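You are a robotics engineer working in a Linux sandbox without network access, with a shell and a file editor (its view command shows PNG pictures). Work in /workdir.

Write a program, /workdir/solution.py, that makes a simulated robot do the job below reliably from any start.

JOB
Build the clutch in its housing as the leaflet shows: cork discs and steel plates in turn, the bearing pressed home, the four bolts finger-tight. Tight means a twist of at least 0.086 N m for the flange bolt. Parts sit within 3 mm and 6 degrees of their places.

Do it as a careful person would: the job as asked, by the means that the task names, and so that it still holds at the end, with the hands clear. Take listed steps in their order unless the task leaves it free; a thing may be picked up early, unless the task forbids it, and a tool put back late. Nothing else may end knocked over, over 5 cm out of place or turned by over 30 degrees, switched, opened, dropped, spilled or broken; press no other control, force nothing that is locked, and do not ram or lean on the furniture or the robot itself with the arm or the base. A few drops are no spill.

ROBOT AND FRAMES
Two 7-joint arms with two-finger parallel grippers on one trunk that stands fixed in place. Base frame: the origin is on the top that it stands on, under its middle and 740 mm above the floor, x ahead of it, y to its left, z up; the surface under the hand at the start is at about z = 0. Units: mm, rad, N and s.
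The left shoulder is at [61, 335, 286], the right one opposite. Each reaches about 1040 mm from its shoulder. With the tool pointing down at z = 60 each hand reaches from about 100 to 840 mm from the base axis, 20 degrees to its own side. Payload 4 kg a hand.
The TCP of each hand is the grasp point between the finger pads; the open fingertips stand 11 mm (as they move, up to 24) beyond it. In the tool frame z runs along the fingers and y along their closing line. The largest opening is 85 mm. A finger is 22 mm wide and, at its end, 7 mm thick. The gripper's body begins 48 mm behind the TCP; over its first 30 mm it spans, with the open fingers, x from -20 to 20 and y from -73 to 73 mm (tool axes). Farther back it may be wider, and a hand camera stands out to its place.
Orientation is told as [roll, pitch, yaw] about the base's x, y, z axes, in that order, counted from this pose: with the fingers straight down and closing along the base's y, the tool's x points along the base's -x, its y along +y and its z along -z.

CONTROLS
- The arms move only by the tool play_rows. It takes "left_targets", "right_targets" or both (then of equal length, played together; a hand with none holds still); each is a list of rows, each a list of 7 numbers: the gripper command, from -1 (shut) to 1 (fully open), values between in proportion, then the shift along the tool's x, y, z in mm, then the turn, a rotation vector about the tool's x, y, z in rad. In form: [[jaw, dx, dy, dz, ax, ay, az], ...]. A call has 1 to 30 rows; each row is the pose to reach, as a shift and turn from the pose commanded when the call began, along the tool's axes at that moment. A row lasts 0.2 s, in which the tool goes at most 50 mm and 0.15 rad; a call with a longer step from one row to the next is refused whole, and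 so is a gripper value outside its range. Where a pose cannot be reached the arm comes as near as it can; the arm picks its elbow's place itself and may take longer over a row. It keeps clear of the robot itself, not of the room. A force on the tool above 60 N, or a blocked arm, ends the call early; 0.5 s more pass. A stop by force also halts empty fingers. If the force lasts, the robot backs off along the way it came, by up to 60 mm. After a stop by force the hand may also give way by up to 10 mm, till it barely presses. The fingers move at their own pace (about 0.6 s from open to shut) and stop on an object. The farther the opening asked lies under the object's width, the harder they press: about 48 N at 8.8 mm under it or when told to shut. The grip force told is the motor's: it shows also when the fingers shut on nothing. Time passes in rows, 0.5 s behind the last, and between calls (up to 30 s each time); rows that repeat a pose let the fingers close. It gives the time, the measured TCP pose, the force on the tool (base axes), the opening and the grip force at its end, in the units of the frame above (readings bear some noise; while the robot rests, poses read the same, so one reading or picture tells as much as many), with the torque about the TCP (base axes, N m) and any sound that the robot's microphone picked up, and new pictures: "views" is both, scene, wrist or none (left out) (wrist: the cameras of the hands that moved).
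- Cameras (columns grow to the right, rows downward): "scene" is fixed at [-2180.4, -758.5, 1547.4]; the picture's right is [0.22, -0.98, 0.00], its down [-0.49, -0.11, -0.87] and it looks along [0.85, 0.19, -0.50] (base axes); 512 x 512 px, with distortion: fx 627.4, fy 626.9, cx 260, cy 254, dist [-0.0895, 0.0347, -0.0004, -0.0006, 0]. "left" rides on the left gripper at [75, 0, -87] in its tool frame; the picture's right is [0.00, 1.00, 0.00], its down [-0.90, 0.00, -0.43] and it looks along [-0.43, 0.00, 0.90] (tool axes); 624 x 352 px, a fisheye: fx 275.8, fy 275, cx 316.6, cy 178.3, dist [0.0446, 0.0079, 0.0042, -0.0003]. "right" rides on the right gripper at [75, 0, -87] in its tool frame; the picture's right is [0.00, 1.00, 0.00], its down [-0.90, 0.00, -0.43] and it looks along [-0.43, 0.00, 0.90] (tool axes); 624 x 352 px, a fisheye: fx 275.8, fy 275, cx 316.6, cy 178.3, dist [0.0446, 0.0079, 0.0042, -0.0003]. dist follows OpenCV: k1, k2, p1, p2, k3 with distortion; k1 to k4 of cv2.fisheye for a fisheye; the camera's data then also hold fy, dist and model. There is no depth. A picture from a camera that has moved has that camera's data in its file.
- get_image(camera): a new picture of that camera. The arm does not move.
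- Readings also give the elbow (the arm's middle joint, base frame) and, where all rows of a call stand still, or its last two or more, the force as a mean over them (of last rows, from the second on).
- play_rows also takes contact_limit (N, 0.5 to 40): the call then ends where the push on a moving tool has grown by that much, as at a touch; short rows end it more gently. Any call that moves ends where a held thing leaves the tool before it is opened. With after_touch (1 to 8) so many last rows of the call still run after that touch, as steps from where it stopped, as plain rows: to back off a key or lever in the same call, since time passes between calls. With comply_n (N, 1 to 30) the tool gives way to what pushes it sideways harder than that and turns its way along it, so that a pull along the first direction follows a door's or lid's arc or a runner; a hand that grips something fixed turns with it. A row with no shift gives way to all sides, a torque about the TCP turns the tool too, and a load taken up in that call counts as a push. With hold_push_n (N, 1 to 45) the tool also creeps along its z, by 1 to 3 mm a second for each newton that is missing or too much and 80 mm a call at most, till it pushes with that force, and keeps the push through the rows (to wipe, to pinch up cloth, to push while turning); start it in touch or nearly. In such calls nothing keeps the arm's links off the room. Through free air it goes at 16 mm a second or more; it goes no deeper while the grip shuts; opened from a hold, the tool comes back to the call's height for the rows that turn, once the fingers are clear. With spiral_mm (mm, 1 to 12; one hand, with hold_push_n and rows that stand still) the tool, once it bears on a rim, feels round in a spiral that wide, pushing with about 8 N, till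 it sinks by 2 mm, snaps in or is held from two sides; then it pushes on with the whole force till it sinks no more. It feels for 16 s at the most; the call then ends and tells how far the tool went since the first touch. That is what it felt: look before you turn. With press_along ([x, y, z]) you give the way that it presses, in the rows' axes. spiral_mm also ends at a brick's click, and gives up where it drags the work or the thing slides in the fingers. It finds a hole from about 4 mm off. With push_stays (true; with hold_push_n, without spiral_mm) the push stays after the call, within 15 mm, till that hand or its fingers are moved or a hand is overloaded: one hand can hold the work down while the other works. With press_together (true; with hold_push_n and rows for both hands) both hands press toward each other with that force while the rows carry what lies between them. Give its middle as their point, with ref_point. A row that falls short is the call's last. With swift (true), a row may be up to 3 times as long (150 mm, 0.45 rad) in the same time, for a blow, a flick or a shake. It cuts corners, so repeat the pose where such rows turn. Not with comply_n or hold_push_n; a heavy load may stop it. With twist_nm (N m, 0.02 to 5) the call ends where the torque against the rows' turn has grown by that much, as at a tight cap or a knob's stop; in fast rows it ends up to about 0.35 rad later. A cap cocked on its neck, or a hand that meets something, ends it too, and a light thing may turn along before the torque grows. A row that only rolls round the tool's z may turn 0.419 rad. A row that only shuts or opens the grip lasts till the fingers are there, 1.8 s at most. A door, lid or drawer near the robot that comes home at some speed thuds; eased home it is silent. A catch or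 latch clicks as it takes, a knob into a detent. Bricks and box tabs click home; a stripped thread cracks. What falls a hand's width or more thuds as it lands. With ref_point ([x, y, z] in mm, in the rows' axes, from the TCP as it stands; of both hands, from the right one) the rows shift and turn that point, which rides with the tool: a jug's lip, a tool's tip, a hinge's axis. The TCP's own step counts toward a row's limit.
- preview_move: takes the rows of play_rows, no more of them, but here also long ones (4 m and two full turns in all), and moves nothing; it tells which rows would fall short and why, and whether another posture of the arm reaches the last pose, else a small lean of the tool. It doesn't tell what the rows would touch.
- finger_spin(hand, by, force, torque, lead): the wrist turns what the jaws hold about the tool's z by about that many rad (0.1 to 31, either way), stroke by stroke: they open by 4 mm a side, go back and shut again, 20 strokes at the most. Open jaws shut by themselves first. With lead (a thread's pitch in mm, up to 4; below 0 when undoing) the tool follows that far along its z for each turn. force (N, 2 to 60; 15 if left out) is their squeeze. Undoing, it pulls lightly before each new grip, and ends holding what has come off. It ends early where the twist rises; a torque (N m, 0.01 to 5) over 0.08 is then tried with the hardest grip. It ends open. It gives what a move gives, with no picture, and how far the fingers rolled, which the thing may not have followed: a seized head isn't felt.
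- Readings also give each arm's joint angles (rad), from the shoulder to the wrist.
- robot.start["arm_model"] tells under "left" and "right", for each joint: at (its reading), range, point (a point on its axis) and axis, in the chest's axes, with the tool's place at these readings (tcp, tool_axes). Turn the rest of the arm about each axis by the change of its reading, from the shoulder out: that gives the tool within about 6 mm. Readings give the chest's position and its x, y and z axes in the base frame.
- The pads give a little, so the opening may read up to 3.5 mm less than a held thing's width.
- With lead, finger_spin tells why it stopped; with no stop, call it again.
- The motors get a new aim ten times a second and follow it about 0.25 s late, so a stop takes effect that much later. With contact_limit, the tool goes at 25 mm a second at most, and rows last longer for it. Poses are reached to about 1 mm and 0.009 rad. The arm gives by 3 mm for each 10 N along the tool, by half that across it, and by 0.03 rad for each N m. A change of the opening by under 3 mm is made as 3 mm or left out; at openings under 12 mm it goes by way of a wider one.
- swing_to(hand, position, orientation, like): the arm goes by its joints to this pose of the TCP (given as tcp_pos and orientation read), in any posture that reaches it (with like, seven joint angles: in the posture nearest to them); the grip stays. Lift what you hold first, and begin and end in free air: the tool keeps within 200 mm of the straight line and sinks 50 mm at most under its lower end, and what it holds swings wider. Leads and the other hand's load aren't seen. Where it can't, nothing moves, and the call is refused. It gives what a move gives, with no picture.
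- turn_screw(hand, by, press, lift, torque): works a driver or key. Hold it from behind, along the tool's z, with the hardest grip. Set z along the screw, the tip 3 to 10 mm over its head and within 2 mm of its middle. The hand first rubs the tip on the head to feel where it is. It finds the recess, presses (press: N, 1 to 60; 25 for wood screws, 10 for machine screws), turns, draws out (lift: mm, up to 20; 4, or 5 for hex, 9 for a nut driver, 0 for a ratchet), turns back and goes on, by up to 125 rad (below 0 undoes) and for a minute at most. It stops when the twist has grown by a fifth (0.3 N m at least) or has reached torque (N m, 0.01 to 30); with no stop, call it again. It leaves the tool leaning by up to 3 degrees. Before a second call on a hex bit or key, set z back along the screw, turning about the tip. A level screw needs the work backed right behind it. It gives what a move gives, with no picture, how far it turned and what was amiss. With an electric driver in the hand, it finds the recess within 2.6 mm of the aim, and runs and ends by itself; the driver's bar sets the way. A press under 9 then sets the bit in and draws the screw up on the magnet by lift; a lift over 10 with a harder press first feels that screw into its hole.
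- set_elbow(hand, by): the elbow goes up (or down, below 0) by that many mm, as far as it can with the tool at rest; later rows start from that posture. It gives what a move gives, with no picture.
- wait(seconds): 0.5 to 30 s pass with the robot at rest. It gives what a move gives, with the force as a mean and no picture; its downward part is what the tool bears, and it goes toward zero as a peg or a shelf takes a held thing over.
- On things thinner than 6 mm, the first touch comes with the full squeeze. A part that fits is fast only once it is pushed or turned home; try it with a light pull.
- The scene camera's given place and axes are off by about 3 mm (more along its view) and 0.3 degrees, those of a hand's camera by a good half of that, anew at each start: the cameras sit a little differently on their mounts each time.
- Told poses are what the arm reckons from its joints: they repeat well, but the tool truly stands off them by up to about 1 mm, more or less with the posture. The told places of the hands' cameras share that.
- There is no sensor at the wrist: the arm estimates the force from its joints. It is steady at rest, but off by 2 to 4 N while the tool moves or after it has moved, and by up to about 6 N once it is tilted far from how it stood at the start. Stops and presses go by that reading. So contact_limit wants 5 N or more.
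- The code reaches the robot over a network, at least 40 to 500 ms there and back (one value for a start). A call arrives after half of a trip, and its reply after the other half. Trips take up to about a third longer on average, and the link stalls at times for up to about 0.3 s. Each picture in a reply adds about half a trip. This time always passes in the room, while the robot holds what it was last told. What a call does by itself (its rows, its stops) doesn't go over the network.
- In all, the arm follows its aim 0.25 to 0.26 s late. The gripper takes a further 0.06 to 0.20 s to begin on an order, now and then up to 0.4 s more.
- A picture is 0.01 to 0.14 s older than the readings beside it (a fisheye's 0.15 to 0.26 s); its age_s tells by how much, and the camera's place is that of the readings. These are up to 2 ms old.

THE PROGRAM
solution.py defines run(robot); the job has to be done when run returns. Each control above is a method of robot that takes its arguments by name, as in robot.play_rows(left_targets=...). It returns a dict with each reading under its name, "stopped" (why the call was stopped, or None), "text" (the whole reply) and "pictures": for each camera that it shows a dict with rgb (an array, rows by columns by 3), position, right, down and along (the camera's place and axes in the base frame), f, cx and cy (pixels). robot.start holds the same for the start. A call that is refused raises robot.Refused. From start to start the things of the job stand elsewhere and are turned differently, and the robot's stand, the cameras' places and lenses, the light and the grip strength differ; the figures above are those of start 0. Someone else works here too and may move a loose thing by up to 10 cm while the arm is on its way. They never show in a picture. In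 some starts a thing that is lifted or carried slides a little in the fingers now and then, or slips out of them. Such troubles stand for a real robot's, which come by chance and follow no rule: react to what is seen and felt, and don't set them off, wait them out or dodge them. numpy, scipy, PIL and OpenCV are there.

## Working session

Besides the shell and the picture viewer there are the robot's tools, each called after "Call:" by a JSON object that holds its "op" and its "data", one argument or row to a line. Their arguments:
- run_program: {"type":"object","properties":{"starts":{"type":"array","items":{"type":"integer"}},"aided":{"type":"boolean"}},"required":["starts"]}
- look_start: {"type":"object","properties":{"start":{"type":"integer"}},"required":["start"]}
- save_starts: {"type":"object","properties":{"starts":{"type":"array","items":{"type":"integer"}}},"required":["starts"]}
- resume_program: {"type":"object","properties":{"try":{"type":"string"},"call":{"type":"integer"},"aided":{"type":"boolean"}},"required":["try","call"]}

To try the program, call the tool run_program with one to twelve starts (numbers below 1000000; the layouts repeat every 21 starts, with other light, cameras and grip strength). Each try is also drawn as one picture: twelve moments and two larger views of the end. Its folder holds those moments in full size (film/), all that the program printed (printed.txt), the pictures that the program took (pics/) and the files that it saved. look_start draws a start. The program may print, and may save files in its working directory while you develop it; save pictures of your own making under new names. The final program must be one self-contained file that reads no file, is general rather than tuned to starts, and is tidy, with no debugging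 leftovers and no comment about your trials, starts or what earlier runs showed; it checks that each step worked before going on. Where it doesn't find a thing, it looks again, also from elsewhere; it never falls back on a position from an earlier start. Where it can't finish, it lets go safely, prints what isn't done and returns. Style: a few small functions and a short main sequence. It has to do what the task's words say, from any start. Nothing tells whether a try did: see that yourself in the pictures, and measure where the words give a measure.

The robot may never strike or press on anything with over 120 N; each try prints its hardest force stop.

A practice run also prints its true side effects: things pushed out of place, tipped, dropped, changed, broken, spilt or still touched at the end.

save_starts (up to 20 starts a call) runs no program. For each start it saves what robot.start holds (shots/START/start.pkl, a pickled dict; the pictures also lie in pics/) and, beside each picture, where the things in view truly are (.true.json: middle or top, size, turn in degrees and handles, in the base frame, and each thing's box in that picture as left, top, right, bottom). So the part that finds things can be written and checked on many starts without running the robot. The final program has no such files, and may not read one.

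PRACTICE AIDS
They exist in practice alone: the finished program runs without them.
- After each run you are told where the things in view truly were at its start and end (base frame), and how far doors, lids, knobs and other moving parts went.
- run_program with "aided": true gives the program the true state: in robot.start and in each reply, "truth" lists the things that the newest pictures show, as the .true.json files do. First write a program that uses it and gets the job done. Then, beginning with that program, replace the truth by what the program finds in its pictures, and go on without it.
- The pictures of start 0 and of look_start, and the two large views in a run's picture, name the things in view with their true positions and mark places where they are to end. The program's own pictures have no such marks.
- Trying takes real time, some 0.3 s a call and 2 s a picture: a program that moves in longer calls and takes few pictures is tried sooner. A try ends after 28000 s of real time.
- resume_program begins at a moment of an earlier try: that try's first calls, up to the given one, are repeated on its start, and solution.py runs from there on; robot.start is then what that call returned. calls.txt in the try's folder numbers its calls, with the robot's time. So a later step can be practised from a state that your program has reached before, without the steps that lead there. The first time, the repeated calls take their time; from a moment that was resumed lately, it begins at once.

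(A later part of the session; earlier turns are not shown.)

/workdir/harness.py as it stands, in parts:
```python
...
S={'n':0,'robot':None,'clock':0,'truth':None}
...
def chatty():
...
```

```bash
cd /workdir; cat src/f_bench.py src/g_plan.py
```

```text
# ---------------------------------------------------------------- the bench

CELLS = lattice(np.arange(-120, 820, CELL), np.arange(-1020, 860, CELL), [0])[:, :, 0]
# The lines along which the cameras sweep the bench, as (x, z): at first, and where that did not do.
SWEEPS = ([(300, 370)], [(210, 300), (430, 310)])
# How a close look is taken, by preference: the tool's pitch and the camera's distance.
LOOKS = ((-0.25, 180), (-0.25, 220), (-0.75, 190), (0.15, 190), (-1.1, 200), (0.5, 200))
HEADROOM = 76   # over the housing and whatever lies on the bench


class Bench:
    """What is known of the bench, and how the arms move and look about over it."""

    def __init__(self, robot):
        self.arms = [Arm(robot, 'left'), Arm(robot, 'right')]
        self.wall, self.leaflet, self.leaflet_half = 700, shift(500), 1000
        self.housing, self.built, self.loose = None, {}, {}
        self.views, self.leads, self.put_aside, self.top = [], {}, [], None
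        self.daring = 0   # at how many points the hand may seem to touch the clutter round a part
        self.chance = np.random.default_rng(0)

    @property
    def things(self):
        """The housing, what is built into it, and the large loose parts whose places are known."""
        return [thing for thing in (self.housing, *self.built.values(), *self.loose.values()) if thing]

    def heard(self, sound):
        return any(sound in arm.heard for arm in self.arms)

    def room(self, points, arm):
        """How far the points are from the bench, the wall, the leaflet and the robot's columns."""
        x, y, z = points.T
        behind, aside, _ = moved(inv(self.leaflet), points).T
        leaflet = np.max([0.485 * z - 0.875 * behind, abs(aside) - self.leaflet_half, z - 295], 0) - 8
        ahead = x - np.clip(x, 35, SHOULDER[0])
        own = np.maximum(np.hypot(ahead, y - arm.sign * SHOULDER[1]) - 54, z - 340)
        other = np.hypot(ahead, y + arm.sign * SHOULDER[1]) - np.where(z > 200, 80, 58)
        foot = np.maximum(np.hypot(x, y) - 55, z - 100)
        bracket = np.max([abs(x) - 79, abs(y) - 32, abs(z - 102) - 24], 0)
        return np.min([z + 1, self.wall - x, leaflet, own, other, foot, bracket, np.hypot(x + 0.19 * z, y) - 36], 0)

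    def is_clear(self, shape, arm, things):
        low = shape[shape[:, 2] - shape[:, 3] < 115]
        return (self.room(shape[:, :3], arm) > shape[:, 3]).all() and not any(thing.meets(low) for thing in things)

    def can_be(self, arm, tool, like=None, opening=None):
        """Whether the arm reaches this pose, clear of everything."""
        joints = arm.posture(tool, like)
        return joints is not None and self.is_clear(arm.shape(tool, joints, opening), arm, self.things)

    def can_swing(self, arm, start, end, spare=0):
        shapes = (arm.shape(arm.links(joints)[2], joints, 50) + (0, 0, 0, spare)
                  for joints in np.linspace(start, end, 14)[1:-1])
        return all(lowest(shape) > 112 and self.is_clear(shape, arm, []) for shape in shapes)

    def over(self, arm, tool, spare=3):
        """The pose over this one from which the arm swings clear to its middle posture, or None."""
        goal = arm.posture(tool)
        for height in (130, 210, 310) if goal is not None else ():
            above = arm.raised(tool, height + spare)
            joints = arm.posture(above, goal)
            if joints is not None and self.can_swing(arm, arm.middle, joints, spare):
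                return above, joints
        return None

    def travel(self, arm, target, within=2.5):
        """Takes the tool up, across and down to the target, the other arm being out of the way."""
        for other in self.arms:
            if other is not arm and not other.resting:
                self.cross(other, other.rest)
        self.cross(arm, target)
        arm.reach(target, within=within)

    def cross(self, arm, target):
        """Takes the tool over the target: straight if that is near and clear, else by the joints."""
        for height in (HEADROOM, 130):
            start, end = arm.raised(arm.pose, height), arm.raised(target, height)
            if all(self.can_be(arm, pose, arm.joints) for pose in straight(start, end, 20, 0.2)):
                arm.reach(start)
                return arm.reach(end)
        leaving, arriving = self.over(arm, arm.pose, 0), self.over(arm, target) or self.over(arm, target, -2)
        if not arriving:
            raise Trouble(f'the {arm.side} arm has no clear way')
        arm.move(leaving[0] if leaving else arm.raised(arm.pose, 210))
        if not self.can_swing(arm, arm.joints, arriving[1]):
            arm.swing(arm.middle)
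        arm.swing(arriving[1], arriving[0])

    def effort(self, arm, joints):
        """A cost of getting the arm to these joint angles, with a little chance so that tries differ."""
        failed = sum(abs(joints - other).max() < 0.2 for other in arm.mishaps)
        way = 0.2 * abs(joints - arm.joints).max() + 0.3 * arm.resting
        return strain(joints) + way + 0.6 * failed ** 2 + 0.1 * self.chance.random()

    def survey(self, sweep):
        """Looks over the whole bench with both cameras."""
        self.views, self.leads = [], {}
        for arm in self.arms:
            arm.grip(OPEN)
            axes, shots = tool_axes(arm.sign * pi / 2, -0.2), []
            for (x, z), y in product(sweep, np.linspace(-70, 680, 6) if arm.sign > 0 else np.linspace(-30, -780, 6)):
                tool = shift(*(x, y, z) - (axes @ MOUNT)[:3, 3]) @ axes
                if self.can_be(arm, tool):
                    self.travel(arm, tool)
                    shots.append((arm.picture(), arm.pose))
            arm.optics = arm.optics or calibrated([picture for picture, _ in shots])
            self.views += [View(picture, tool, OPEN, *arm.optics) for picture, tool in shots]
        if self.top is None:
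            self.top, self.leaflet, self.leaflet_half = bench_and_leaflet(self.views, CELLS)
            self.wall = CELLS[self.top][:, 0].max() - 10
            self.top &= self.room(CELLS.reshape(-1, 3) + 30 * UP, self.arms[0]).reshape(self.top.shape) > 0

    def can_see(self, arm, tool, point):
        sight = np.linspace(point + 10 * UP, (tool @ MOUNT)[:3, 3], 16)
        return (self.room(sight, arm).min() > 5 and lowest(arm.shape(tool)) > HEADROOM
                and self.can_be(arm, tool) and self.over(arm, tool))

    def look_at(self, point, sides=(120, 0, 120)):
        """Close views of the point from places well apart, each about so far to one side of it."""
        point, options, views = np.r_[point[:2], max(point[2], 14)], [], []
        for arm in self.arms:
            arm.grip(OPEN)
            for (rank, (pitch, distance)), yaw, side in product(enumerate(LOOKS), around(16), (-120, -60, 0, 60, 120)):
                axes = tool_axes(yaw, pitch)
                tool = shift(*point - moved(axes @ MOUNT, (side, -35, distance))) @ axes
                joints = arm.posture(tool)
                if joints is not None:
                    options.append((0.4 * rank, gap((tool @ MOUNT)[:3, 3], point), arm, tool, joints))
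        for side in sides:
            options.sort(key=lambda option: option[0] + abs(option[1] - side) / 80 + self.effort(option[2], option[4]))
            for _, _, arm, tool, _ in options:
                if all(gap((tool @ MOUNT)[:3, 3], view.eye) > 100 for view in views) and self.can_see(arm, tool, point):
                    self.travel(arm, tool)
                    views.append(arm.look())
                    break
        return views

    def locate_housing(self):
        for _, point in spots(HOUSING, self.views, CELLS, [8]):
            if self.on_top(point):
                views = [view for view in self.views if gap(view.eye, point) < 260]
                housing = measure(HOUSING, shift(*point), views, [])
                views = self.look_at(housing.middle)
                housing = fit(housing, views, [], (3, 3, 0.3, FIXED, FIXED, 0.05))
                if convincing(housing, views, []):
                    return housing
        raise Trouble('the housing was not found')

    def on_top(self, point):
        row, column = np.clip(np.rint((point - CELLS[0, 0])[:2] / CELL), 0, np.array(self.top.shape) - 1).astype(int)
        return self.top[row, column]

    def on_clutch(self, point):
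        return gap(point, self.housing.middle) < 115 and point[2] > 33

    def expect(self, thing):
        """Makes the thing's place the first at which its kind is looked for."""
        near = gap(thing.middle, self.housing.middle) < 115
        self.likely_places(thing.kind).insert(0, np.r_[thing.middle[:2], 70 if near else 14])

    def likely_places(self, kind):
        """Where the last survey shows something like this kind of part."""
        if kind not in self.leads:
            points = [point for _, point in spots(kind, self.views, CELLS, [kind.face[2] + 4, kind.face[2] + 12])]
            others = [thing for thing in self.things if thing.kind is not kind]
            self.leads[kind] = [point for point in points if self.on_top(point) and all(
                gap(point, other.middle) > min(other.kind.radius, 70) for other in others)][:6]
        return self.leads[kind]

    def sightings(self, kind, point, views, reach, others):
        """Rough poses of such a part's face near the point: by its colour, and near the housing by its rims too."""
        steps = np.arange(-reach - kind.radius, reach + kind.radius, CELL)
        cells = lattice(point[0] + steps, point[1] + steps, [0])[:, :, 0]
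        high = self.on_clutch(point)
        if kind.small or not high:
            found = spots(kind, views, cells, kind.face[2] + np.arange(-4, 97 if high else 21, 4))[:8 if high else 4]
            for _, spot in sorted(found, key=lambda found: gap(found[1], point) / 200 - found[0]):
                if high or all(gap(spot, other.middle) > 45 for other in others):
                    yield shift(*spot)
        if not kind.small and gap(point, self.housing.middle) < 170:
            yield from by_rims(kind, point, views)

    def recognise(self, kind, point, views, reach=130):
        """The loose part of this kind that the views show near the point, or None."""
        others = [thing for thing in self.things if thing is not self.loose.get(kind)]
        for face in self.sightings(kind, point, views, reach, others) if len(views) > 1 else ():
            if gap(face[:3, 3], point) < reach and self.on_top(face[:3, 3]):
                thing = measure(kind, face, views, others)
                if convincing(thing, views, others) and all(thing.apart_from(other) for other in others):
                    return thing
        return None

    def find(self, kind):
        """A loose part of this kind, measured from near by; and the views that show it."""
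        for sweep in (*SWEEPS, None):
            leads = self.likely_places(kind)
            while leads:
                point = leads.pop(0)
                views = self.look_at(point)
                thing = self.recognise(kind, point, views)
                if thing and gap(thing.middle, point) > 35:
                    views = self.look_at(thing.middle)
                    thing = self.recognise(kind, thing.middle, views)
                if thing:
                    leads.insert(0, thing.middle)
                    if kind in (CENTRE, PLATE):
                        self.loose[kind] = thing
                    return thing, views
            if sweep:
                self.survey(sweep)
        raise Trouble(f'the {kind.name} was not found')

    def free_spots(self, radius):
        """Bare places on the bench with room round them, those that both arms reach well first."""
        taken = sum(view.read(view.colours, CELLS) > 1 for view in self.views) > 1
        room = CELL * cv2.distanceTransform((self.top & ~taken).astype(np.uint8), cv2.DIST_L2, 5)
        for point, size in self.put_aside:
            room = np.minimum(room, gap(CELLS, point) - size)
        bases = np.array([gap(CELLS, SHOULDER * (1, arm.sign, 1)) for arm in self.arms])
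        cost = ((300 - bases.min(0)).clip(0) + (bases.max(0) - 640).clip(0)
                + 3 * (radius + 60 - room).clip(0) + 1e4 * (room < radius + 25))
        found = []
        while len(found) < 6 and cost.min() < 1e4:
            found.append(CELLS.reshape(-1, 3)[cost.argmin()])
            cost[gap(CELLS, found[-1]) < 150] = 1e4
        return found


# ---------------------------------------------------------------- choosing a grasp

RELEASE = 4.5   # by how much the fingers open to let go


@dataclass
class Grasp:
    tool: np.ndarray   # in the part's frame
    width: float
    cost: float


@dataclass
class Plan:
    cost: float
    arm: Arm
    grasp: Grasp
    opening: float     # of the fingers as they come down round the part
    start: np.ndarray  # the part's pose, turned as it is taken
    end: np.ndarray    # its pose when it is let go


@cache
def grasps(kind):
    """The ways in which the pads can hold a part without the hand touching it elsewhere."""
    found = []
    for grip in kind.grips:
        hand = hand_balls(round(grip.width))
        for pitch, offset, (rank, depth) in product(radians(grip.pitches), grip.offsets, enumerate(grip.depths)):
            tool = grip.frame @ turn(y=-pitch) @ DOWN @ shift(-offset, 0, depth - tip(grip.width))
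            body = moved(inv(tool), kind.body)
            wider = body[abs(body[:, 1]) > grip.width / 2 + 0.8]
            if (finger_distance(wider, grip.width) > 0.5).all() and (
                    kind.distance(moved(tool, hand[:, :3])) > hand[:, 3] - 1.2).all():
                found.append(Grasp(tool, grip.width, grip.cost + 0.03 * abs(offset) + 0.2 * rank))
    return found


def awkwardness(tool):
    """A cost of leaning the tool, the more with its camera underneath."""
    return 0.6 * np.arccos(np.clip(-tool[..., 2, 2], -1, 1)) + np.maximum(0, -tool[..., 2, 0])


def by_ease(bench, arm, poses, grasp, lift=0):
    """Those poses of the part at which the arm can hold it so, as (cost, pose, joint angles), the easiest first."""
    tools, hand = poses @ grasp.tool, hand_balls(round(grasp.width))
    over_bench = (tools[:, 2, :3] @ hand[:, :3].T - hand[:, 3]).min(1) + tools[:, 2, 3] + lift > -1
    postures = [(pose, arm.posture(pose @ grasp.tool)) for pose in poses[over_bench & (tools[:, 2, 2] < 0.05)]]
    return sorted(((awkwardness(pose @ grasp.tool) + bench.effort(arm, joints), pose, joints)
                   for pose, joints in postures if joints is not None), key=first)


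def touching(shape, heights, slack):
    """At how many of its balls the shape seems to reach into the clutter by more than the slack."""
    undersides = shape[:, :3] - shape[:, 3:] * UP
    low = undersides[undersides[:, 2] < 26]
    return (heights(low) > low[:, 2] + slack).sum()


def ways_to_take(bench, arm, thing, grasp, options, heights):
    """The options in which the fingers get round the thing, as (cost, pose, opening)."""
    others = [other for other in bench.things if other is not thing]
    slack = 1 if thing.kind.small else -0.3
    for (cost, pose, joints), (extra, play) in product(options, ((0, 12), (0.25, 7), (0.8, 4.5))):
        tool, opening = pose @ grasp.tool, grasp.width + play
        shape = np.vstack([arm.shape(tool, joints, opening), arm.shape(tool, None, grasp.width)])
        passed = np.vstack([moved(inv(shift(z=lift) @ tool), thing.body) for lift in (0, 4, 8, 14)])
        touches = touching(shape, heights, slack)
        if (touches <= bench.daring and bench.is_clear(shape, arm, others)
                and finger_distance(passed, opening).min() > 0.5):
            yield cost + extra + 0.1 * touches, pose, opening


def ways_to_leave(bench, arm, thing, grasp, options, lifts, heights):
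    """The options, raised by the least of the lifts at which the fingers have room to open, as (cost, pose)."""
    others = [other for other in bench.things if other is not thing]
    for cost, goal, joints in options:
        def has_room(lift):
            shapes = (arm.shape(shift(z=lift) @ goal @ grasp.tool, joints, grasp.width + more) for more in (RELEASE, 0))
            return all(bench.is_clear(shape, arm, others) and touching(shape, heights, 1) <= bench.daring
                       for shape in shapes)

        if has_room(lifts[-1]):
            lift = lifts[bisect_left(lifts, True, key=has_room)]
            yield cost + 0.03 * lift, shift(z=lift) @ goal


def alike_poses(thing):
    """The poses in which the thing lies just as it does. The washer is taken off its board only along that."""
    on_board = thing.kind is WASHER and 10 < thing.pose[2, 3] < 25
    return np.array([thing.pose @ turn(z=angle) for angle in around(2 if on_board else thing.kind.folds or 16)])


def can_take(bench, thing, heights):
    return any(any(ways_to_take(bench, arm, thing, grasp, by_ease(bench, arm, alike_poses(thing), grasp), heights))
               for grasp, arm in product(grasps(thing.kind), bench.arms))


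def can_bring(bench, arm, kind, grasp, pose):
    """Whether the arm has a clear way to that pose of a part that it holds so."""
    arm.load = Thing(kind, inv(grasp.tool))
    way = bench.over(arm, shift(z=25) @ pose @ grasp.tool)
    arm.load = None
    return way is not None


def plan_move(bench, thing, views, goals, lifts):
    """The cheapest arm and grasp that take the thing to one of the goals, or None."""
    near, far = clutter(views, thing), clutter(bench.views, thing)
    turns, pairs, plans = alike_poses(thing), [], []
    for grasp, arm in product(grasps(thing.kind), bench.arms):
        starts = by_ease(bench, arm, turns, grasp)
        ends = starts and by_ease(bench, arm, np.array(goals), grasp, lifts[-1])
        if ends:
            pairs.append((grasp.cost + starts[0][0] + ends[0][0], grasp, arm, starts, ends))
    for bound, grasp, arm, starts, ends in sorted(pairs, key=first):
        if plans and (bound > min(plan.cost for plan in plans) or len(plans) > 6):
            break
        starts = sorted(islice(ways_to_take(bench, arm, thing, grasp, starts, near), 4), key=first)
        ends = starts and sorted(islice(ways_to_leave(bench, arm, thing, grasp, ends, lifts, far), 4), key=first)
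        start, end = (next((way for way in ways if ends and can_bring(bench, arm, thing.kind, grasp, way[1])), None)
                      for ways in (starts, ends))
        if start and end:
            plans.append(Plan(grasp.cost + start[0] + end[0], arm, grasp, start[2], start[1], end[1]))
    return min(plans, key=lambda plan: plan.cost, default=None)
```

```bash
cd /workdir; cat src/h_job.py; cat harness.py
```

```text
# ---------------------------------------------------------------- the job

@dataclass(eq=False)
class Step:
    """A step of the leaflet. Heights are those of the part's underside."""
    kind: Kind
    level: float     # where it ends
    mouth: float     # where it first meets what guides it down
    highest: float   # from where it slides home by itself
    at: tuple = (0, 0)


STEPS = [Step(WASHER, 34, 62, 42), Step(CENTRE, 38, 62, 41),
         *[Step(STEEL if k % 2 else CORK, 41.5 + 2.5 * k + 0.5 * (k % 2), 68, 77) for k in range(7)],
         Step(PLATE, 59.5, 92, 87), Step(BEARING, 71.5, 77.5, 75), Step(PIN, 72.5, 80.5, 77.5),
         *[Step(SPRING, 67.5, 92, 86, at) for at in POSTS], *[Step(BOLT, 84, 92, 87, at) for at in POSTS]]
# The openings at which the fingertips bear on a part's face, either side of what it goes over.
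STRADDLE = {WASHER: 25, CORK: 84, STEEL: 84, PLATE: 64}
BOLT_TIGHT, THREAD = 78, 1.0
TRIES = 10


def seat(bench, step):
    """The pose in which the step's part ends: the cork discs follow the housing, the others the centre."""
    base = next((thing for thing in bench.built.values() if thing.kind is CENTRE), None)
    base = base if base and step.kind is not CORK else bench.housing
    return shift(z=bench.housing.pose[2, 3] + step.level - base.pose[2, 3]) @ base.pose @ shift(*step.at)


def clutch_as_seen(bench, views, kind, held=()):
    """The motion from where the clutch is reckoned to be to where the views show it; its centre has some play."""
    clutch = [bench.housing, *bench.built.values()]
    change, _ = fit_together(clutch, views, held, (1.5, 1.5, 0.7, 0.002, 0.002, 0.01))
    housing, *built = [Thing(thing.kind, change @ thing.pose) for thing in clutch]
    inner = [thing for thing in built if thing.kind not in (WASHER, CORK, STEEL)]
    if inner and kind is not CORK:
        others = [housing, *held, *(thing for thing in built if thing not in inner)]
        change = fit_together(inner, views, others, (0.4, 0.4, 0.1, FIXED, FIXED, 0.03))[0] @ change
    return change


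def pick_up(bench, thing, plan):
    arm, kind = plan.arm, thing.kind
    others = [other for other in bench.things if other is not thing]
    arm.mishaps.append(arm.posture(plan.start @ plan.grasp.tool))
    arm.grip(plan.opening)
    bench.travel(arm, shift(z=28) @ plan.start @ plan.grasp.tool)
    view = arm.look()
    seen = fit(thing, [view], others, (1.5, 1.5, 0.2, FIXED, FIXED, 0.05), (3, 2, 1.5, 1.5))
    if seen.score < 0.3 or likeness(seen, [view], others) < 0.35:
        raise Trouble(f'the {kind.name} is no longer there')
    pose = seen.pose @ inv(thing.pose) @ plan.start
    tool = pose @ plan.grasp.tool
    flush = lowest(arm.shape(tool, None, plan.grasp.width)) < thing.body[:, 2].min() + 0.6 and not kind.small
    arm.reach(shift(z=18) @ tool, 10, within=0.4)
    arm.move(shift(z=-1.4 * flush) @ tool, 5, contact_limit=15)
    if arm.pose[2, 3] > tool[2, 3] + 1.5:
        raise Trouble(f'the fingers met something beside the {kind.name}')
    miss = inv(tool) @ arm.pose
    arm.grip(0)
    arm.span = plan.grasp.width
    if not arm.holds:
        arm.grip(plan.opening)
        raise Trouble(f'the fingers missed the {kind.name}')
    arm.load = Thing(kind, shift(-miss[0, 3], 0, -miss[2, 3]) @ inv(plan.grasp.tool))
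    arm.mishaps.pop()
    bench.daring = 0
    bench.loose.pop(kind, None)
    bench.likely_places(kind).pop(0)
    arm.reach(shift(z=30) @ tool, 10)


def look_at_load(arm):
    """A view from the arm, in which a large load is measured anew."""
    if not arm.holds:
        raise Trouble(f'the {arm.load.kind.name} slipped out')
    view = arm.look()
    if arm.load.kind.radius > 50:
        arm.load = in_fingers(arm.load, view.from_tool())
    return view


def let_go(bench, arm):
    bench.expect(arm.carried)
    arm.load = None
    arm.grip(arm.span + RELEASE)
    arm.move(shift(z=35) @ arm.pose, 12)


def put_in(bench, step, plan):
    """Lines the held part up over its seat, lowers it in and lets it go."""
    arm, end = plan.arm, plan.end
    above, near_enough = max(step.mouth - end[2, 3], 0), step.highest + 1 - end[2, 3]
    bench.travel(arm, shift(z=above + 15) @ end @ inv(arm.load.pose))
    for width in (2.5, 4, 6):
        for height in (above + 7, above + 3):
            end = clutch_as_seen(bench, [look_at_load(arm)], step.kind, [arm.carried]) @ plan.end
            arm.reach(shift(z=height) @ end @ inv(arm.load.pose), 6, within=0.25)
        arm.move(end @ inv(arm.load.pose), 4, contact_limit=18)
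        if arm.holds and arm.carried.pose[2, 3] > end[2, 3] + near_enough:
            arm.play([np.eye(4)] * 3, hold_push_n=10, spiral_mm=width, press_along=arm.downward)
        if arm.carried.pose[2, 3] <= end[2, 3] + near_enough:
            return let_go(bench, arm)
        arm.move(shift(z=10) @ arm.pose, 6)
    raise Trouble(f'the {step.kind.name} does not go in')


def put_down(bench, plan, pose):
    """Stands the held part on the bench."""
    arm = plan.arm
    bench.travel(arm, shift(z=20) @ pose @ inv(arm.load.pose))
    if arm.load.kind.radius > 50:
        look_at_load(arm)
    arm.reach(shift(z=10) @ pose @ inv(arm.load.pose), 8, within=0.5)
    arm.move(pose @ inv(arm.load.pose), 3, contact_limit=10)
    thing = Thing(arm.load.kind, pose)
    let_go(bench, arm)
    bench.put_aside.append((thing.middle, thing.kind.radius))
    if thing.kind in (CENTRE, PLATE):
        bench.loose[thing.kind] = thing


def plan_step(bench, step, thing, views):
    """The plan that takes the thing straight to the step's seat, or None."""
    goals = [seat(bench, step) @ turn(z=angle) for angle in around(step.kind.folds if step.kind.radius > 50 else 16)]
    return plan_move(bench, thing, views, goals, np.arange(1.5, step.highest - step.level, 1.0))


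def plans_aside(bench, thing, views):
    """Plans that take the thing to a bare place: upright if the grasp allows that, else lying."""
    kind = thing.kind
    for rest, spot in product([rest for rest in kind.rests if lean(rest) < 3], bench.free_spots(kind.radius)):
        turns = [turn(z=toward) @ rest @ turn(z=angle) for toward in around(12)
                 for angle in (around(kind.folds or 8) if lean(rest) else [0])]
        lifts = (-0.5,) if kind.sides and not lean(rest) else (-0.5, 1, 3, 6, 9, 12)
        plan = plan_move(bench, thing, views, [kind.resting(axes, spot) for axes in turns], lifts)
        if plan:
            yield plan, Thing(kind, kind.resting(shift(*-plan.end[:3, 3]) @ plan.end, spot))


def set_aside(bench, step, thing, views):
    """Moves the thing to a bare place, if possible one from which it can go to its seat; tells whether it could."""
    best = None
    for plan, landed in plans_aside(bench, thing, views) if can_take(bench, thing, clutter(views, thing)) else ():
        onward = plan_step(bench, step, landed, bench.views)
        best = plan if onward or not best else best
        if onward:
            break
    if best:
        pick_up(bench, thing, best)
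        put_down(bench, best, best.end)
    return best is not None


def drag_clear(bench, thing, views):
    """Drags a light thing with the shut fingertips to where a hand gets round it; tells whether it could."""
    heights, top = clutter(views, thing), thing.body[thing.body[:, 2] > thing.body[:, 2].max() - 0.4].mean(0)
    arm, tool = over_top(bench, top, 0, around(16), (0, -0.35, 0.35, -0.7, 0.7))
    for distance, angle in product((14, 25, 40), around(8)) if arm and thing.kind.radius < 50 else ():
        way = shift(distance * cos(angle), distance * sin(angle))
        there = Thing(thing.kind, way @ thing.pose)
        body = balls(there.body + 2 * UP, 0.5)
        if ((heights(body[:, :3]) < body[:, 2]).all() and not any(other.meets(body) for other in bench.things)
                and bench.can_be(arm, way @ tool, None, 0) and can_take(bench, there, heights)):
            arm.grip(0)
            bench.travel(arm, shift(z=10) @ tool)
            arm.move(shift(z=-3) @ tool, 3, contact_limit=6)
            arm.move(way @ arm.pose, 3, hold_push_n=6, press_along=arm.downward)
            arm.move(shift(z=40) @ arm.pose, 12)
            return True
    return False


def make_way(bench, step, thing, views):
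    """Moves a thing that cannot go to its seat from where it lies, or a small one that lies in the fingers' way."""
    if set_aside(bench, step, thing, views):
        return
    for kind, other in {other.kind: other for other in STEPS if other.kind.small and other not in bench.built}.items():
        near = kind is not thing.kind and bench.recognise(kind, thing.middle, views, thing.kind.radius + 30)
        if near:
            bench.expect(near)
            if set_aside(bench, other, near, views) or drag_clear(bench, near, views):
                return
    if not drag_clear(bench, thing, views):
        leads = bench.likely_places(thing.kind)
        leads.append(leads.pop(0))
        bench.daring = 2 * bench.daring + 3
        raise Trouble(f'no grasp was found for the {thing.kind.name}')


def rub_in(bench, hanging, home):
    """Presses on the high side of a part that hangs above its seat, and rubs it round so that it drops."""
    kind = hanging.kind
    start = hanging.pose[2, 3] + kind.face[2] + kind.radius * sin(lean(hanging.pose)) + 2
    depth = min(start - home.pose[2, 3] - kind.face[2], 12)
    toward = np.arctan2(hanging.pose[1, 2], hanging.pose[0, 2])
    yaws = [toward + side + aside for side in (pi / 2, -pi / 2) for aside in (0, 0.3, -0.3)]
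    arm = come_down_on(bench, home, start - home.pose[2, 3], STRADDLE[kind], yaws)
    arm.play([shift(sin(1.25 * k), sin(1.25 * k + 1.6), depth * k / 28) @ turn(z=0.17 * sin(0.8 * k))
              for k in range(28)])
    arm.move(shift(z=40) @ arm.pose, 12)


def is_home(bench, step):
    """Whether the step's part lies at its seat, if need be after it has been rubbed in."""
    home = Thing(step.kind, seat(bench, step))
    for _ in range(4):
        views = bench.look_at(moved(home.pose, (0, 0, step.kind.height)), (60, 60))
        there = Thing(step.kind, clutch_as_seen(bench, views, step.kind, [home]) @ home.pose)
        seen = over_seat(there, step.mouth - step.level, views, bench.things)
        if seen and abs(seen.pose[2, 3] - there.pose[2, 3]) < 2:
            if step.kind is CENTRE:
                home.pose = home.pose @ turn(z=rotvec(inv(there.pose) @ seen.pose)[2])
            bench.built[step] = home
            bench.leads[step.kind] = [point for point in bench.likely_places(step.kind) if not bench.on_clutch(point)]
            return True
        if not seen or seen.pose[2, 3] < there.pose[2, 3] or step.kind not in STRADDLE:
            break
        rub_in(bench, seen, home)
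    return False


def thrown_out(bench):
    """The steps whose parts lay loose on the clutch and are no longer at their seats, the latest first."""
    bolted = [step.at for step in bench.built if step.kind is BOLT]
    missing = [step for step in bench.built if step.kind in (PIN, SPRING) and step.at not in bolted]
    for _ in range(3):
        if missing:
            views = bench.look_at(moved(bench.housing.pose, (0, 0, 90)), (60, 60))
            change = clutch_as_seen(bench, views, PIN)
            missing = [step for step in missing if not over_seat(
                Thing(step.kind, change @ bench.built[step].pose), 0, views, set(bench.things) - {bench.built[step]})]
    for step in missing:
        bench.expect(bench.built.pop(step))
    return missing[::-1]


def build_in(bench, step):
    """Finds the step's part and puts it in; tells whether it then lies at its seat."""
    if any(bench.on_clutch(point) for point in bench.likely_places(step.kind)) and is_home(bench, step):
        return True
    thing, views = bench.find(step.kind)
    plan = plan_step(bench, step, thing, views)
    if not plan:
        make_way(bench, step, thing, views)
        return False
    pick_up(bench, thing, plan)
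    try:
        put_in(bench, step, plan)
    except Trouble:
        if plan.arm.load and plan.arm.holds:
            plan.arm.mishaps.append(plan.arm.posture(plan.end @ plan.grasp.tool))
            put_down(bench, plan, plan.start)
        raise
    return is_home(bench, step)


def over_top(bench, point, opening, yaws, pitches=(0,)):
    """An arm and the pose in which its fingertips, or their lower edge if it has to lean, bear down on the point."""
    for pitch in pitches:
        options = []
        for arm, yaw in product(bench.arms, yaws):
            tool = shift(*point) @ tool_axes(yaw, pitch) @ shift(-9 * np.sign(pitch), 0, -tip(opening))
            if bench.can_be(arm, tool, None, opening) and bench.over(arm, tool):
                options.append((bench.effort(arm, arm.posture(tool)) + abs(arm.posture(tool)[6]), arm, tool))
        if options:
            return min(options, key=first)[1:]
    return None, None


def come_down_on(bench, thing, height, opening, yaws=around(16)):
    """Brings the fingertips down to that height over the thing's underside, lined up on it."""
    arm, tool = over_top(bench, moved(thing.pose, (0, 0, height)), opening, yaws)
    if not arm:
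        raise Trouble(f'no hand gets over the {thing.kind.name}')
    arm.grip(opening)
    bench.travel(arm, shift(z=20) @ tool)
    tool = clutch_as_seen(bench, [arm.look()], thing.kind) @ tool
    arm.reach(shift(z=10) @ tool, 8, within=0.3)
    arm.move(tool, 4, contact_limit=15)
    return arm


def press_home(bench, bearing):
    """Pushes the bearing with the shut fingertips until it snaps in."""
    arm = come_down_on(bench, bearing, BEARING.height + 2, 0)
    still, deeper = [np.eye(4)] * 15, [shift(z=depth) for depth in (1, 2, 3, 3, 3)]
    rubbing = [shift(*2 * sin(k * pi / 28) * np.array([cos(k), sin(k)])) for k in range(29)]
    for poses, options in ((still, {'hold_push_n': 30}), (still, {'hold_push_n': 45}), (rubbing, {'hold_push_n': 20}),
                           (still, {'hold_push_n': 45}), (deeper, {})):
        if not bench.heard('snap'):
            arm.play(poses, **options)
    arm.move(shift(z=45) @ arm.pose, 12)
    return bench.heard('snap')


def tighten(bench, bolt):
    """Spins the bolt down until the fingers can turn it no farther with well over the twist that is asked."""
    arm = come_down_on(bench, bolt, 17.8, 21)
    on_head, stalled = inv(bolt.pose) @ arm.pose, False
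    for _ in range(8):
        arm.call(arm.robot.finger_spin, hand=arm.side, by=12, lead=THREAD, torque=0.17)
        if 'hold nothing' in arm.reply['text']:
            break
        rolled = abs(arm.reply['fingers rolled'])
        bolt.pose[2, 3] = max(BOLT_TIGHT, bolt.pose[2, 3] - THREAD * rolled / (2 * pi))
        stalled = 'torque asked' in arm.reply['text'] and rolled < 0.15
        if stalled:
            break
        arm.reach(bolt.pose @ on_head, 4, within=0.6)
    arm.move(shift(z=35) @ arm.pose, 12)
    return stalled and bolt.pose[2, 3] < BOLT_TIGHT + 2


def lies_free(bench, step):
    """Lifts the step's part off whatever other part it lies on; tells whether there was no need or no way to."""
    thing, views = bench.find(step.kind)
    on_bench = thing.body[:, 2].min() < 3 and (step.kind.small or lean(thing.pose) < 0.05)
    return on_bench or not set_aside(bench, step, thing, views)


def free_hands(bench):
    """Sets down what a hand still holds, or notes where it lost it, and lifts the hands off the work."""
    for arm in bench.arms:
        if arm.load and arm.holds:
            with suppress(Trouble):
                arm.move(shift(z=-lowest(arm.shape(arm.pose))) @ arm.pose, 5, contact_limit=10)
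        if arm.load:
            let_go(bench, arm)
        arm.move(arm.raised(arm.pose, 130), 15)


def persist(tries, action, bench, *arguments):
    """Tries an action until it has worked; tells whether it has."""
    for _ in range(tries):
        try:
            if action(bench, *arguments):
                return True
        except (Trouble, bench.arms[0].robot.Refused) as trouble:
            print(f'Trying again: {trouble}')
            free_hands(bench)
    return False


def carry_out(bench, step):
    """Does one step of the leaflet; tells whether it is done."""
    if step.kind is BEARING:
        bench.survey(SWEEPS[0])
    finish = {BEARING: press_home, BOLT: tighten}.get(step.kind)
    return persist(TRIES, build_in, bench, step) and (not finish or persist(TRIES, finish, bench, bench.built[step]))


def run(robot):
    bench, todo = Bench(robot), list(STEPS)
    try:
        bench.survey(SWEEPS[0])
        bench.housing = bench.locate_housing()
        for step in STEPS:
            if step.kind in (CENTRE, PLATE, PIN):
                persist(TRIES, lies_free, bench, step)
        while todo and carry_out(bench, todo[0]):
            todo[:1] = thrown_out(bench)
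    except (Trouble, robot.Refused) as trouble:
        print(f'Stopped: {trouble}')
    free_hands(bench)
    print(f"Not done: {', '.join(step.kind.name for step in todo)}." if todo else 'The clutch is built.')
"""Development harness: logs what main.py does (not part of the final program)."""
import sys,pickle,time,traceback
sys.path.insert(0,'/workdir')
import numpy as np
np.set_printoptions(precision=2,suppress=True,linewidth=200)
import main as M
LOG=open('log.txt','a',buffering=1)
S={'n':0,'robot':None,'clock':0,'truth':None}
def log(*a): print(f"[{S['clock']:.0f}]",*a,file=LOG)
def desc(t):
    if t is None: return 'None'
    T=t.pose;return f'{t.kind.name} {t.middle.round(1)} lean {np.degrees(M.lean(T)):.1f} yaw {np.degrees(np.arctan2(T[1,0],T[0,0])):.1f} s{t.score:.2f}'
def install(robot):
    S['robot']=robot
    call=M.Arm.call
    def call2(self,control,**a):
        r=call(self,control,**a);S['clock']=self.reply['clock']
        odd=[l[:200] for l in self.reply['text'].split('\n') if 'heard' in l or 'out of reach' in l or 'short' in l or 'spiral' in l or 'first touch' in l]
        if S['clock']>S.get('cap',3500): raise SystemError('clock cap')
        if self.reply['stopped'] or odd: log('   !',self.side,self.reply['stopped'],odd,'p',self.reading('tcp_pos'),'F',self.reading('force'),'w',self.opening)
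        return r
    M.Arm.call=call2
    def picture(self):
        r=self.robot.get_image(camera=self.side);p=r['pictures'][self.side];S['n']+=1;p['n']=S['n'];S['truth']=r.get('truth')
        q={k:v for k,v in p.items() if k!='rgb'}
        import cv2
        q['png']=cv2.imencode('.png',np.asarray(p['rgb']))[1]
        pickle.dump(dict(pic=q,tool=self.pose,opening=self.opening,optics=self.optics,side=self.side,truth=r.get('truth'),joints=self.joints),open(f"v{S['n']:03d}.pkl",'wb'))
        remember();return p
    M.Arm.picture=picture
def true_near(t):
    best=None
    for x in S['truth'] or []:
        if t.kind.name.split()[-1] in x['name'] and (t.kind.name!='spring' or 'plate' not in x['name']) and (t.kind.name[:5]!='steel' or 'steel' in x['name']) and (t.kind.name!='spring plate' or 'spring' in x['name']):
            d=np.linalg.norm(np.array(x['centre'])-t.middle)
            if best is None or d<best[0]: best=d,x
    return f"TRUE {best[1]['centre']} yaw {best[1].get('yaw')} tilt {best[1].get('tilt')}" if best else ''
def guarded(f):
    def g(robot):
        install(robot)
        try: f(robot)
        except SystemError: log('CLOCK CAP')
        except Exception: log(traceback.format_exc());print('CRASH',traceback.format_exc()[-300:])
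    return g
ALL={}
def remember():
    for x in S['truth'] or []:
        for k in [k for k in ALL if k[0]==x['name'] and np.linalg.norm(np.array(k[1])-x['centre'])<6]: del ALL[k]
        ALL[(x['name'],tuple(x['centre']))]=x
def tdesc(T): return f"tilt{np.degrees(np.arccos(np.clip(-T[2,2],-1,1))):.0f}{'u' if T[2,0]<-.1 else ''}"
def wrap(owner,name,before=None,after=None):
    f=getattr(owner,name)
    def g(*a,**k):
        if before: before(*a,**k)
        t0=time.process_time()
        try: r=f(*a,**k)
        except M.Trouble as e:
            if not getattr(e,'told',0): e.told=1;log('TROUBLE in',name,e,S.get('shut') if 'missed' in str(e) else '')
            raise
        S['dt']=time.process_time()-t0
        if after: after(r,*a,**k)
        return r
    setattr(owner,name,g)
def st(T): s=M.step_between(np.eye(4),T);return f'{s[:3].round(1)} {np.degrees(s[3:]).round(1)}'
def chatty():
    wrap(M,'build_in',lambda b,s:log('=== build',s.kind.name,s.level,'built',len(b.built),f'cpu {time.process_time():.0f}'))
    wrap(M,'lies_free',lambda b,k:log('=== lies free',k.kind.name));M.print=lambda *a:(log('PRINT',*a),'again' in a[0] or print(*a))
    wrap(M,'set_aside',lambda b,s,t,v:log('set aside',desc(t)))
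    wrap(M.Bench,'survey',lambda b,s:log('survey',S['n']+1))
    wrap(M.Bench,'locate_housing',None,lambda r,b:log('housing',desc(r)))
    wrap(M.Bench,'recognise',None,lambda r,b,k,p,v,*a,**kk:log(' recognise',k.name,np.round(p),[x.picture['n'] for x in v],desc(r),true_near(r) if r else '',f"{S['dt']:.1f}s") if r or len(a)==0 else 0)
    wrap(M,'plan_move',None,lambda p,b,t,*a:log(' plan',f"{p.arm.side} w{p.grasp.width} o{p.opening} tip{M.lowest(p.arm.shape(p.start@p.grasp.tool,None,p.grasp.width)):.1f} {tdesc(p.start@p.grasp.tool)}>{tdesc(p.end@p.grasp.tool)} end{p.end[:3,3].round(1)} c{p.cost:.1f}" if p else None,f"{S['dt']:.1f}s"))
    wrap(M,'pick_up',None,lambda r,b,t,p:log(' picked v',S['n'],'w',p.arm.opening))
    def b4(arm): S['load']=arm.load.pose
    def aft(r,arm):
        t=M.Thing(arm.load.kind,arm.pose@arm.load.pose,arm.load.score)
        log('  load v',S['n'],'w',arm.opening,st(np.linalg.inv(S['load'])@arm.load.pose),desc(t),true_near(t))
    wrap(M,'look_at_load',b4,aft)
    wrap(M,'clutch_as_seen',None,lambda r,b,*a,**k:log('  clutch v',S['n'],st(np.linalg.inv(b.housing.pose)@r@b.housing.pose)))
    wrap(M,'let_go',lambda b,arm:log('  let go at',desc(M.Thing(arm.load.kind,arm.pose@arm.load.pose)),'F',arm.reading('force')))
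    wrap(M,'over_seat',None,lambda r,h,*a:log('  seat v',S['n'],desc(r),true_near(r or h),f"{S['dt']:.1f}s"))
    wrap(M,'drag_clear',None,lambda r,b,t,v:log(' DRAG',r,desc(t)));wrap(M,'thrown_out',None,lambda r,b:r and log('THROWN',[(s.kind.name,s.at) for s in r]))
    wrap(M,'rub_in',lambda b,h,o:log('  RUB'))
    wrap(M,'is_home',None,lambda r,b,s:log(' HOME' if r else ' NOT HOME'))
    wrap(M,'put_down',None,lambda r,b,p,T:log(' put down',T[:3,3].round()))
    for n in('press_home','tighten'): wrap(M,n,lambda b,t,n=n:log('=== ',n),lambda r,b,t,n=n:log(n,'done'))
    wrap(M,'persist',None,lambda r,*a:r or log('GAVE UP',a[1].__name__));wrap(M,'free_hands',lambda b:[log('  FREE',a.side,a.holds,desc(a.carried)) for a in b.arms if a.load]);wrap(M.Bench,'find');wrap(M,'put_in')
TRUEZ={'thrust washer':36,'clutch centre':65,'spring plate':69.5,'bearing':76,'lifter pin':80.5,'spring':80,'flange bolt':96}
def truth_home():
    """is_home is told right by the truth, and the log says so"""
    f=M.is_home
    def g(b,s):
        r=f(b,s);home=M.Thing(s.kind,M.seat(b,s));want=home.middle+[0,0,.5]
        key=s.kind.name.split()[-1] if s.kind is not M.STEEL else 'steel'
        c=[x for x in S['truth'] or [] if key in x['name'] and (s.kind is not M.SPRING or 'plate' not in x['name']) and (s.kind is not M.PLATE or 'spring' in x['name'])]
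        d=min([np.linalg.norm(np.array(x['centre'])-want) for x in c],default=99)
        if d<2.5 and not r:
            log('FALSE NOT HOME',round(d,1));b.built[s]=home;b.leads[s.kind]=[p for p in b.likely_places(s.kind) if not b.on_clutch(p)];return True
        if d>3 and r: log('FALSE HOME?',round(d,1))
        return r
    M.is_home=g
def bench_first(kinds):
    f=M.build_in;done=set()
    def g(b,s):
        if s.kind in kinds and id(s) not in done:
            t,v=b.find(s.kind);M.set_aside(b,s,t,v);done.add(id(s))
        return f(b,s)
    M.build_in=g
def drops(seed,where,chance=1.0):
    """lets each part fall once: 'lift' over its place, 'clutch' near the housing"""
    rng=np.random.default_rng(seed);f=M.put_in;done=set()
    def g(b,s,plan):
        if id(s) not in done and rng.random()<chance:
            done.add(id(s));a=plan.arm
            if where=='lift': a.reach(M.shift(z=rng.uniform(30,60))@a.pose)
            else:
                o=rng.normal(0,18,2);b.travel(a,M.shift(*o,max(s.mouth,92 if len(b.built)>1 else 68)-plan.end[2,3]+15)@plan.end@np.linalg.inv(a.load.pose))
            log('DROP',desc(a.carried));a.grip(a.span+12);raise M.Trouble('dropped on purpose')
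        done.add(id(s));return f(b,s,plan)
    M.put_in=g
_grip=M.Arm.grip
def grip(self,o):
    _grip(self,o);S['shut']=self.opening if o<5 else S.get('shut')
M.Arm.grip=grip
```

```bash
cd /workdir/tmp; (timeout 400 python3 ev.py bolt 2>&1 | tail -n 20) & (timeout 500 python3 smoke.py 2>&1 | tail -n 5); wait
```

```text
   no truth 017_start1 [19, 20] flange bolt [ 602.4 -339.9   10.2] lean 106.4 yaw -95.1 s0.75
   no truth 017_start3 [15, 16] flange bolt [ 199.6 -530.5   10.2] lean 106.4 yaw -168.9 s0.74
   no truth 017_start3 [21, 22] flange bolt [ 543.4 -429.    10.2] lean 106.4 yaw 13.8 s0.61
   no truth 017_start3 [23, 24] flange bolt [ 107.6 -403.5   10.2] lean 106.4 yaw 44.3 s0.71
   OFF 017_start7 [15, 16] flange bolt [ 350.2 -842.8   10.3] lean 112.0 yaw 2.1 s0.60 [351.0, -843.0, 10.0] 107
   no truth 017_start9 [17, 18] flange bolt [ 388.5 -792.6   10.2] lean 106.4 yaw 137.8 s0.66
   no truth 017_start9 [21, 22] flange bolt [ 556.2 -693.4   10.3] lean 112.0 yaw -101.5 s0.66
   no truth 017_start9 [33, 34] flange bolt [  81.6 -410.9   10.2] lean 106.4 yaw -168.9 s0.65
   OFF 017_start11 [19, 20] flange bolt [ 492.3 -474.5   10.3] lean 112.0 yaw 78.5 s0.74 [492.0, -474.0, 10.0] 107
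   no truth 017_start16 [19, 20] flange bolt [  44.  -595.8   10.2] lean 106.4 yaw -147.4 s0.72
   OFF 017_start17 [23, 24] flange bolt [   1.9 -217.9   10.2] lean 106.4 yaw 126.3 s0.80 [4.0, -217.0, 10.0] 107
flange bolt 44 of 52 mean [0.48 0.41 0.22 0.77 0.71 0.81 2.38] min [0.59 0.74]
The clutch is built.
```

```bash
cd /workdir; cat > solution.py <<'EOF'
import sys,os;sys.path.insert(0,'/workdir')
from harness import *
chatty();S['cap']=4800
@guarded
def run(robot): M.run(robot)
EOF
df -h /workdir | tail -1; du -sh runs
```

```text
/dev/vda        252G   11G   71G  14% /
9.5G	runs
```

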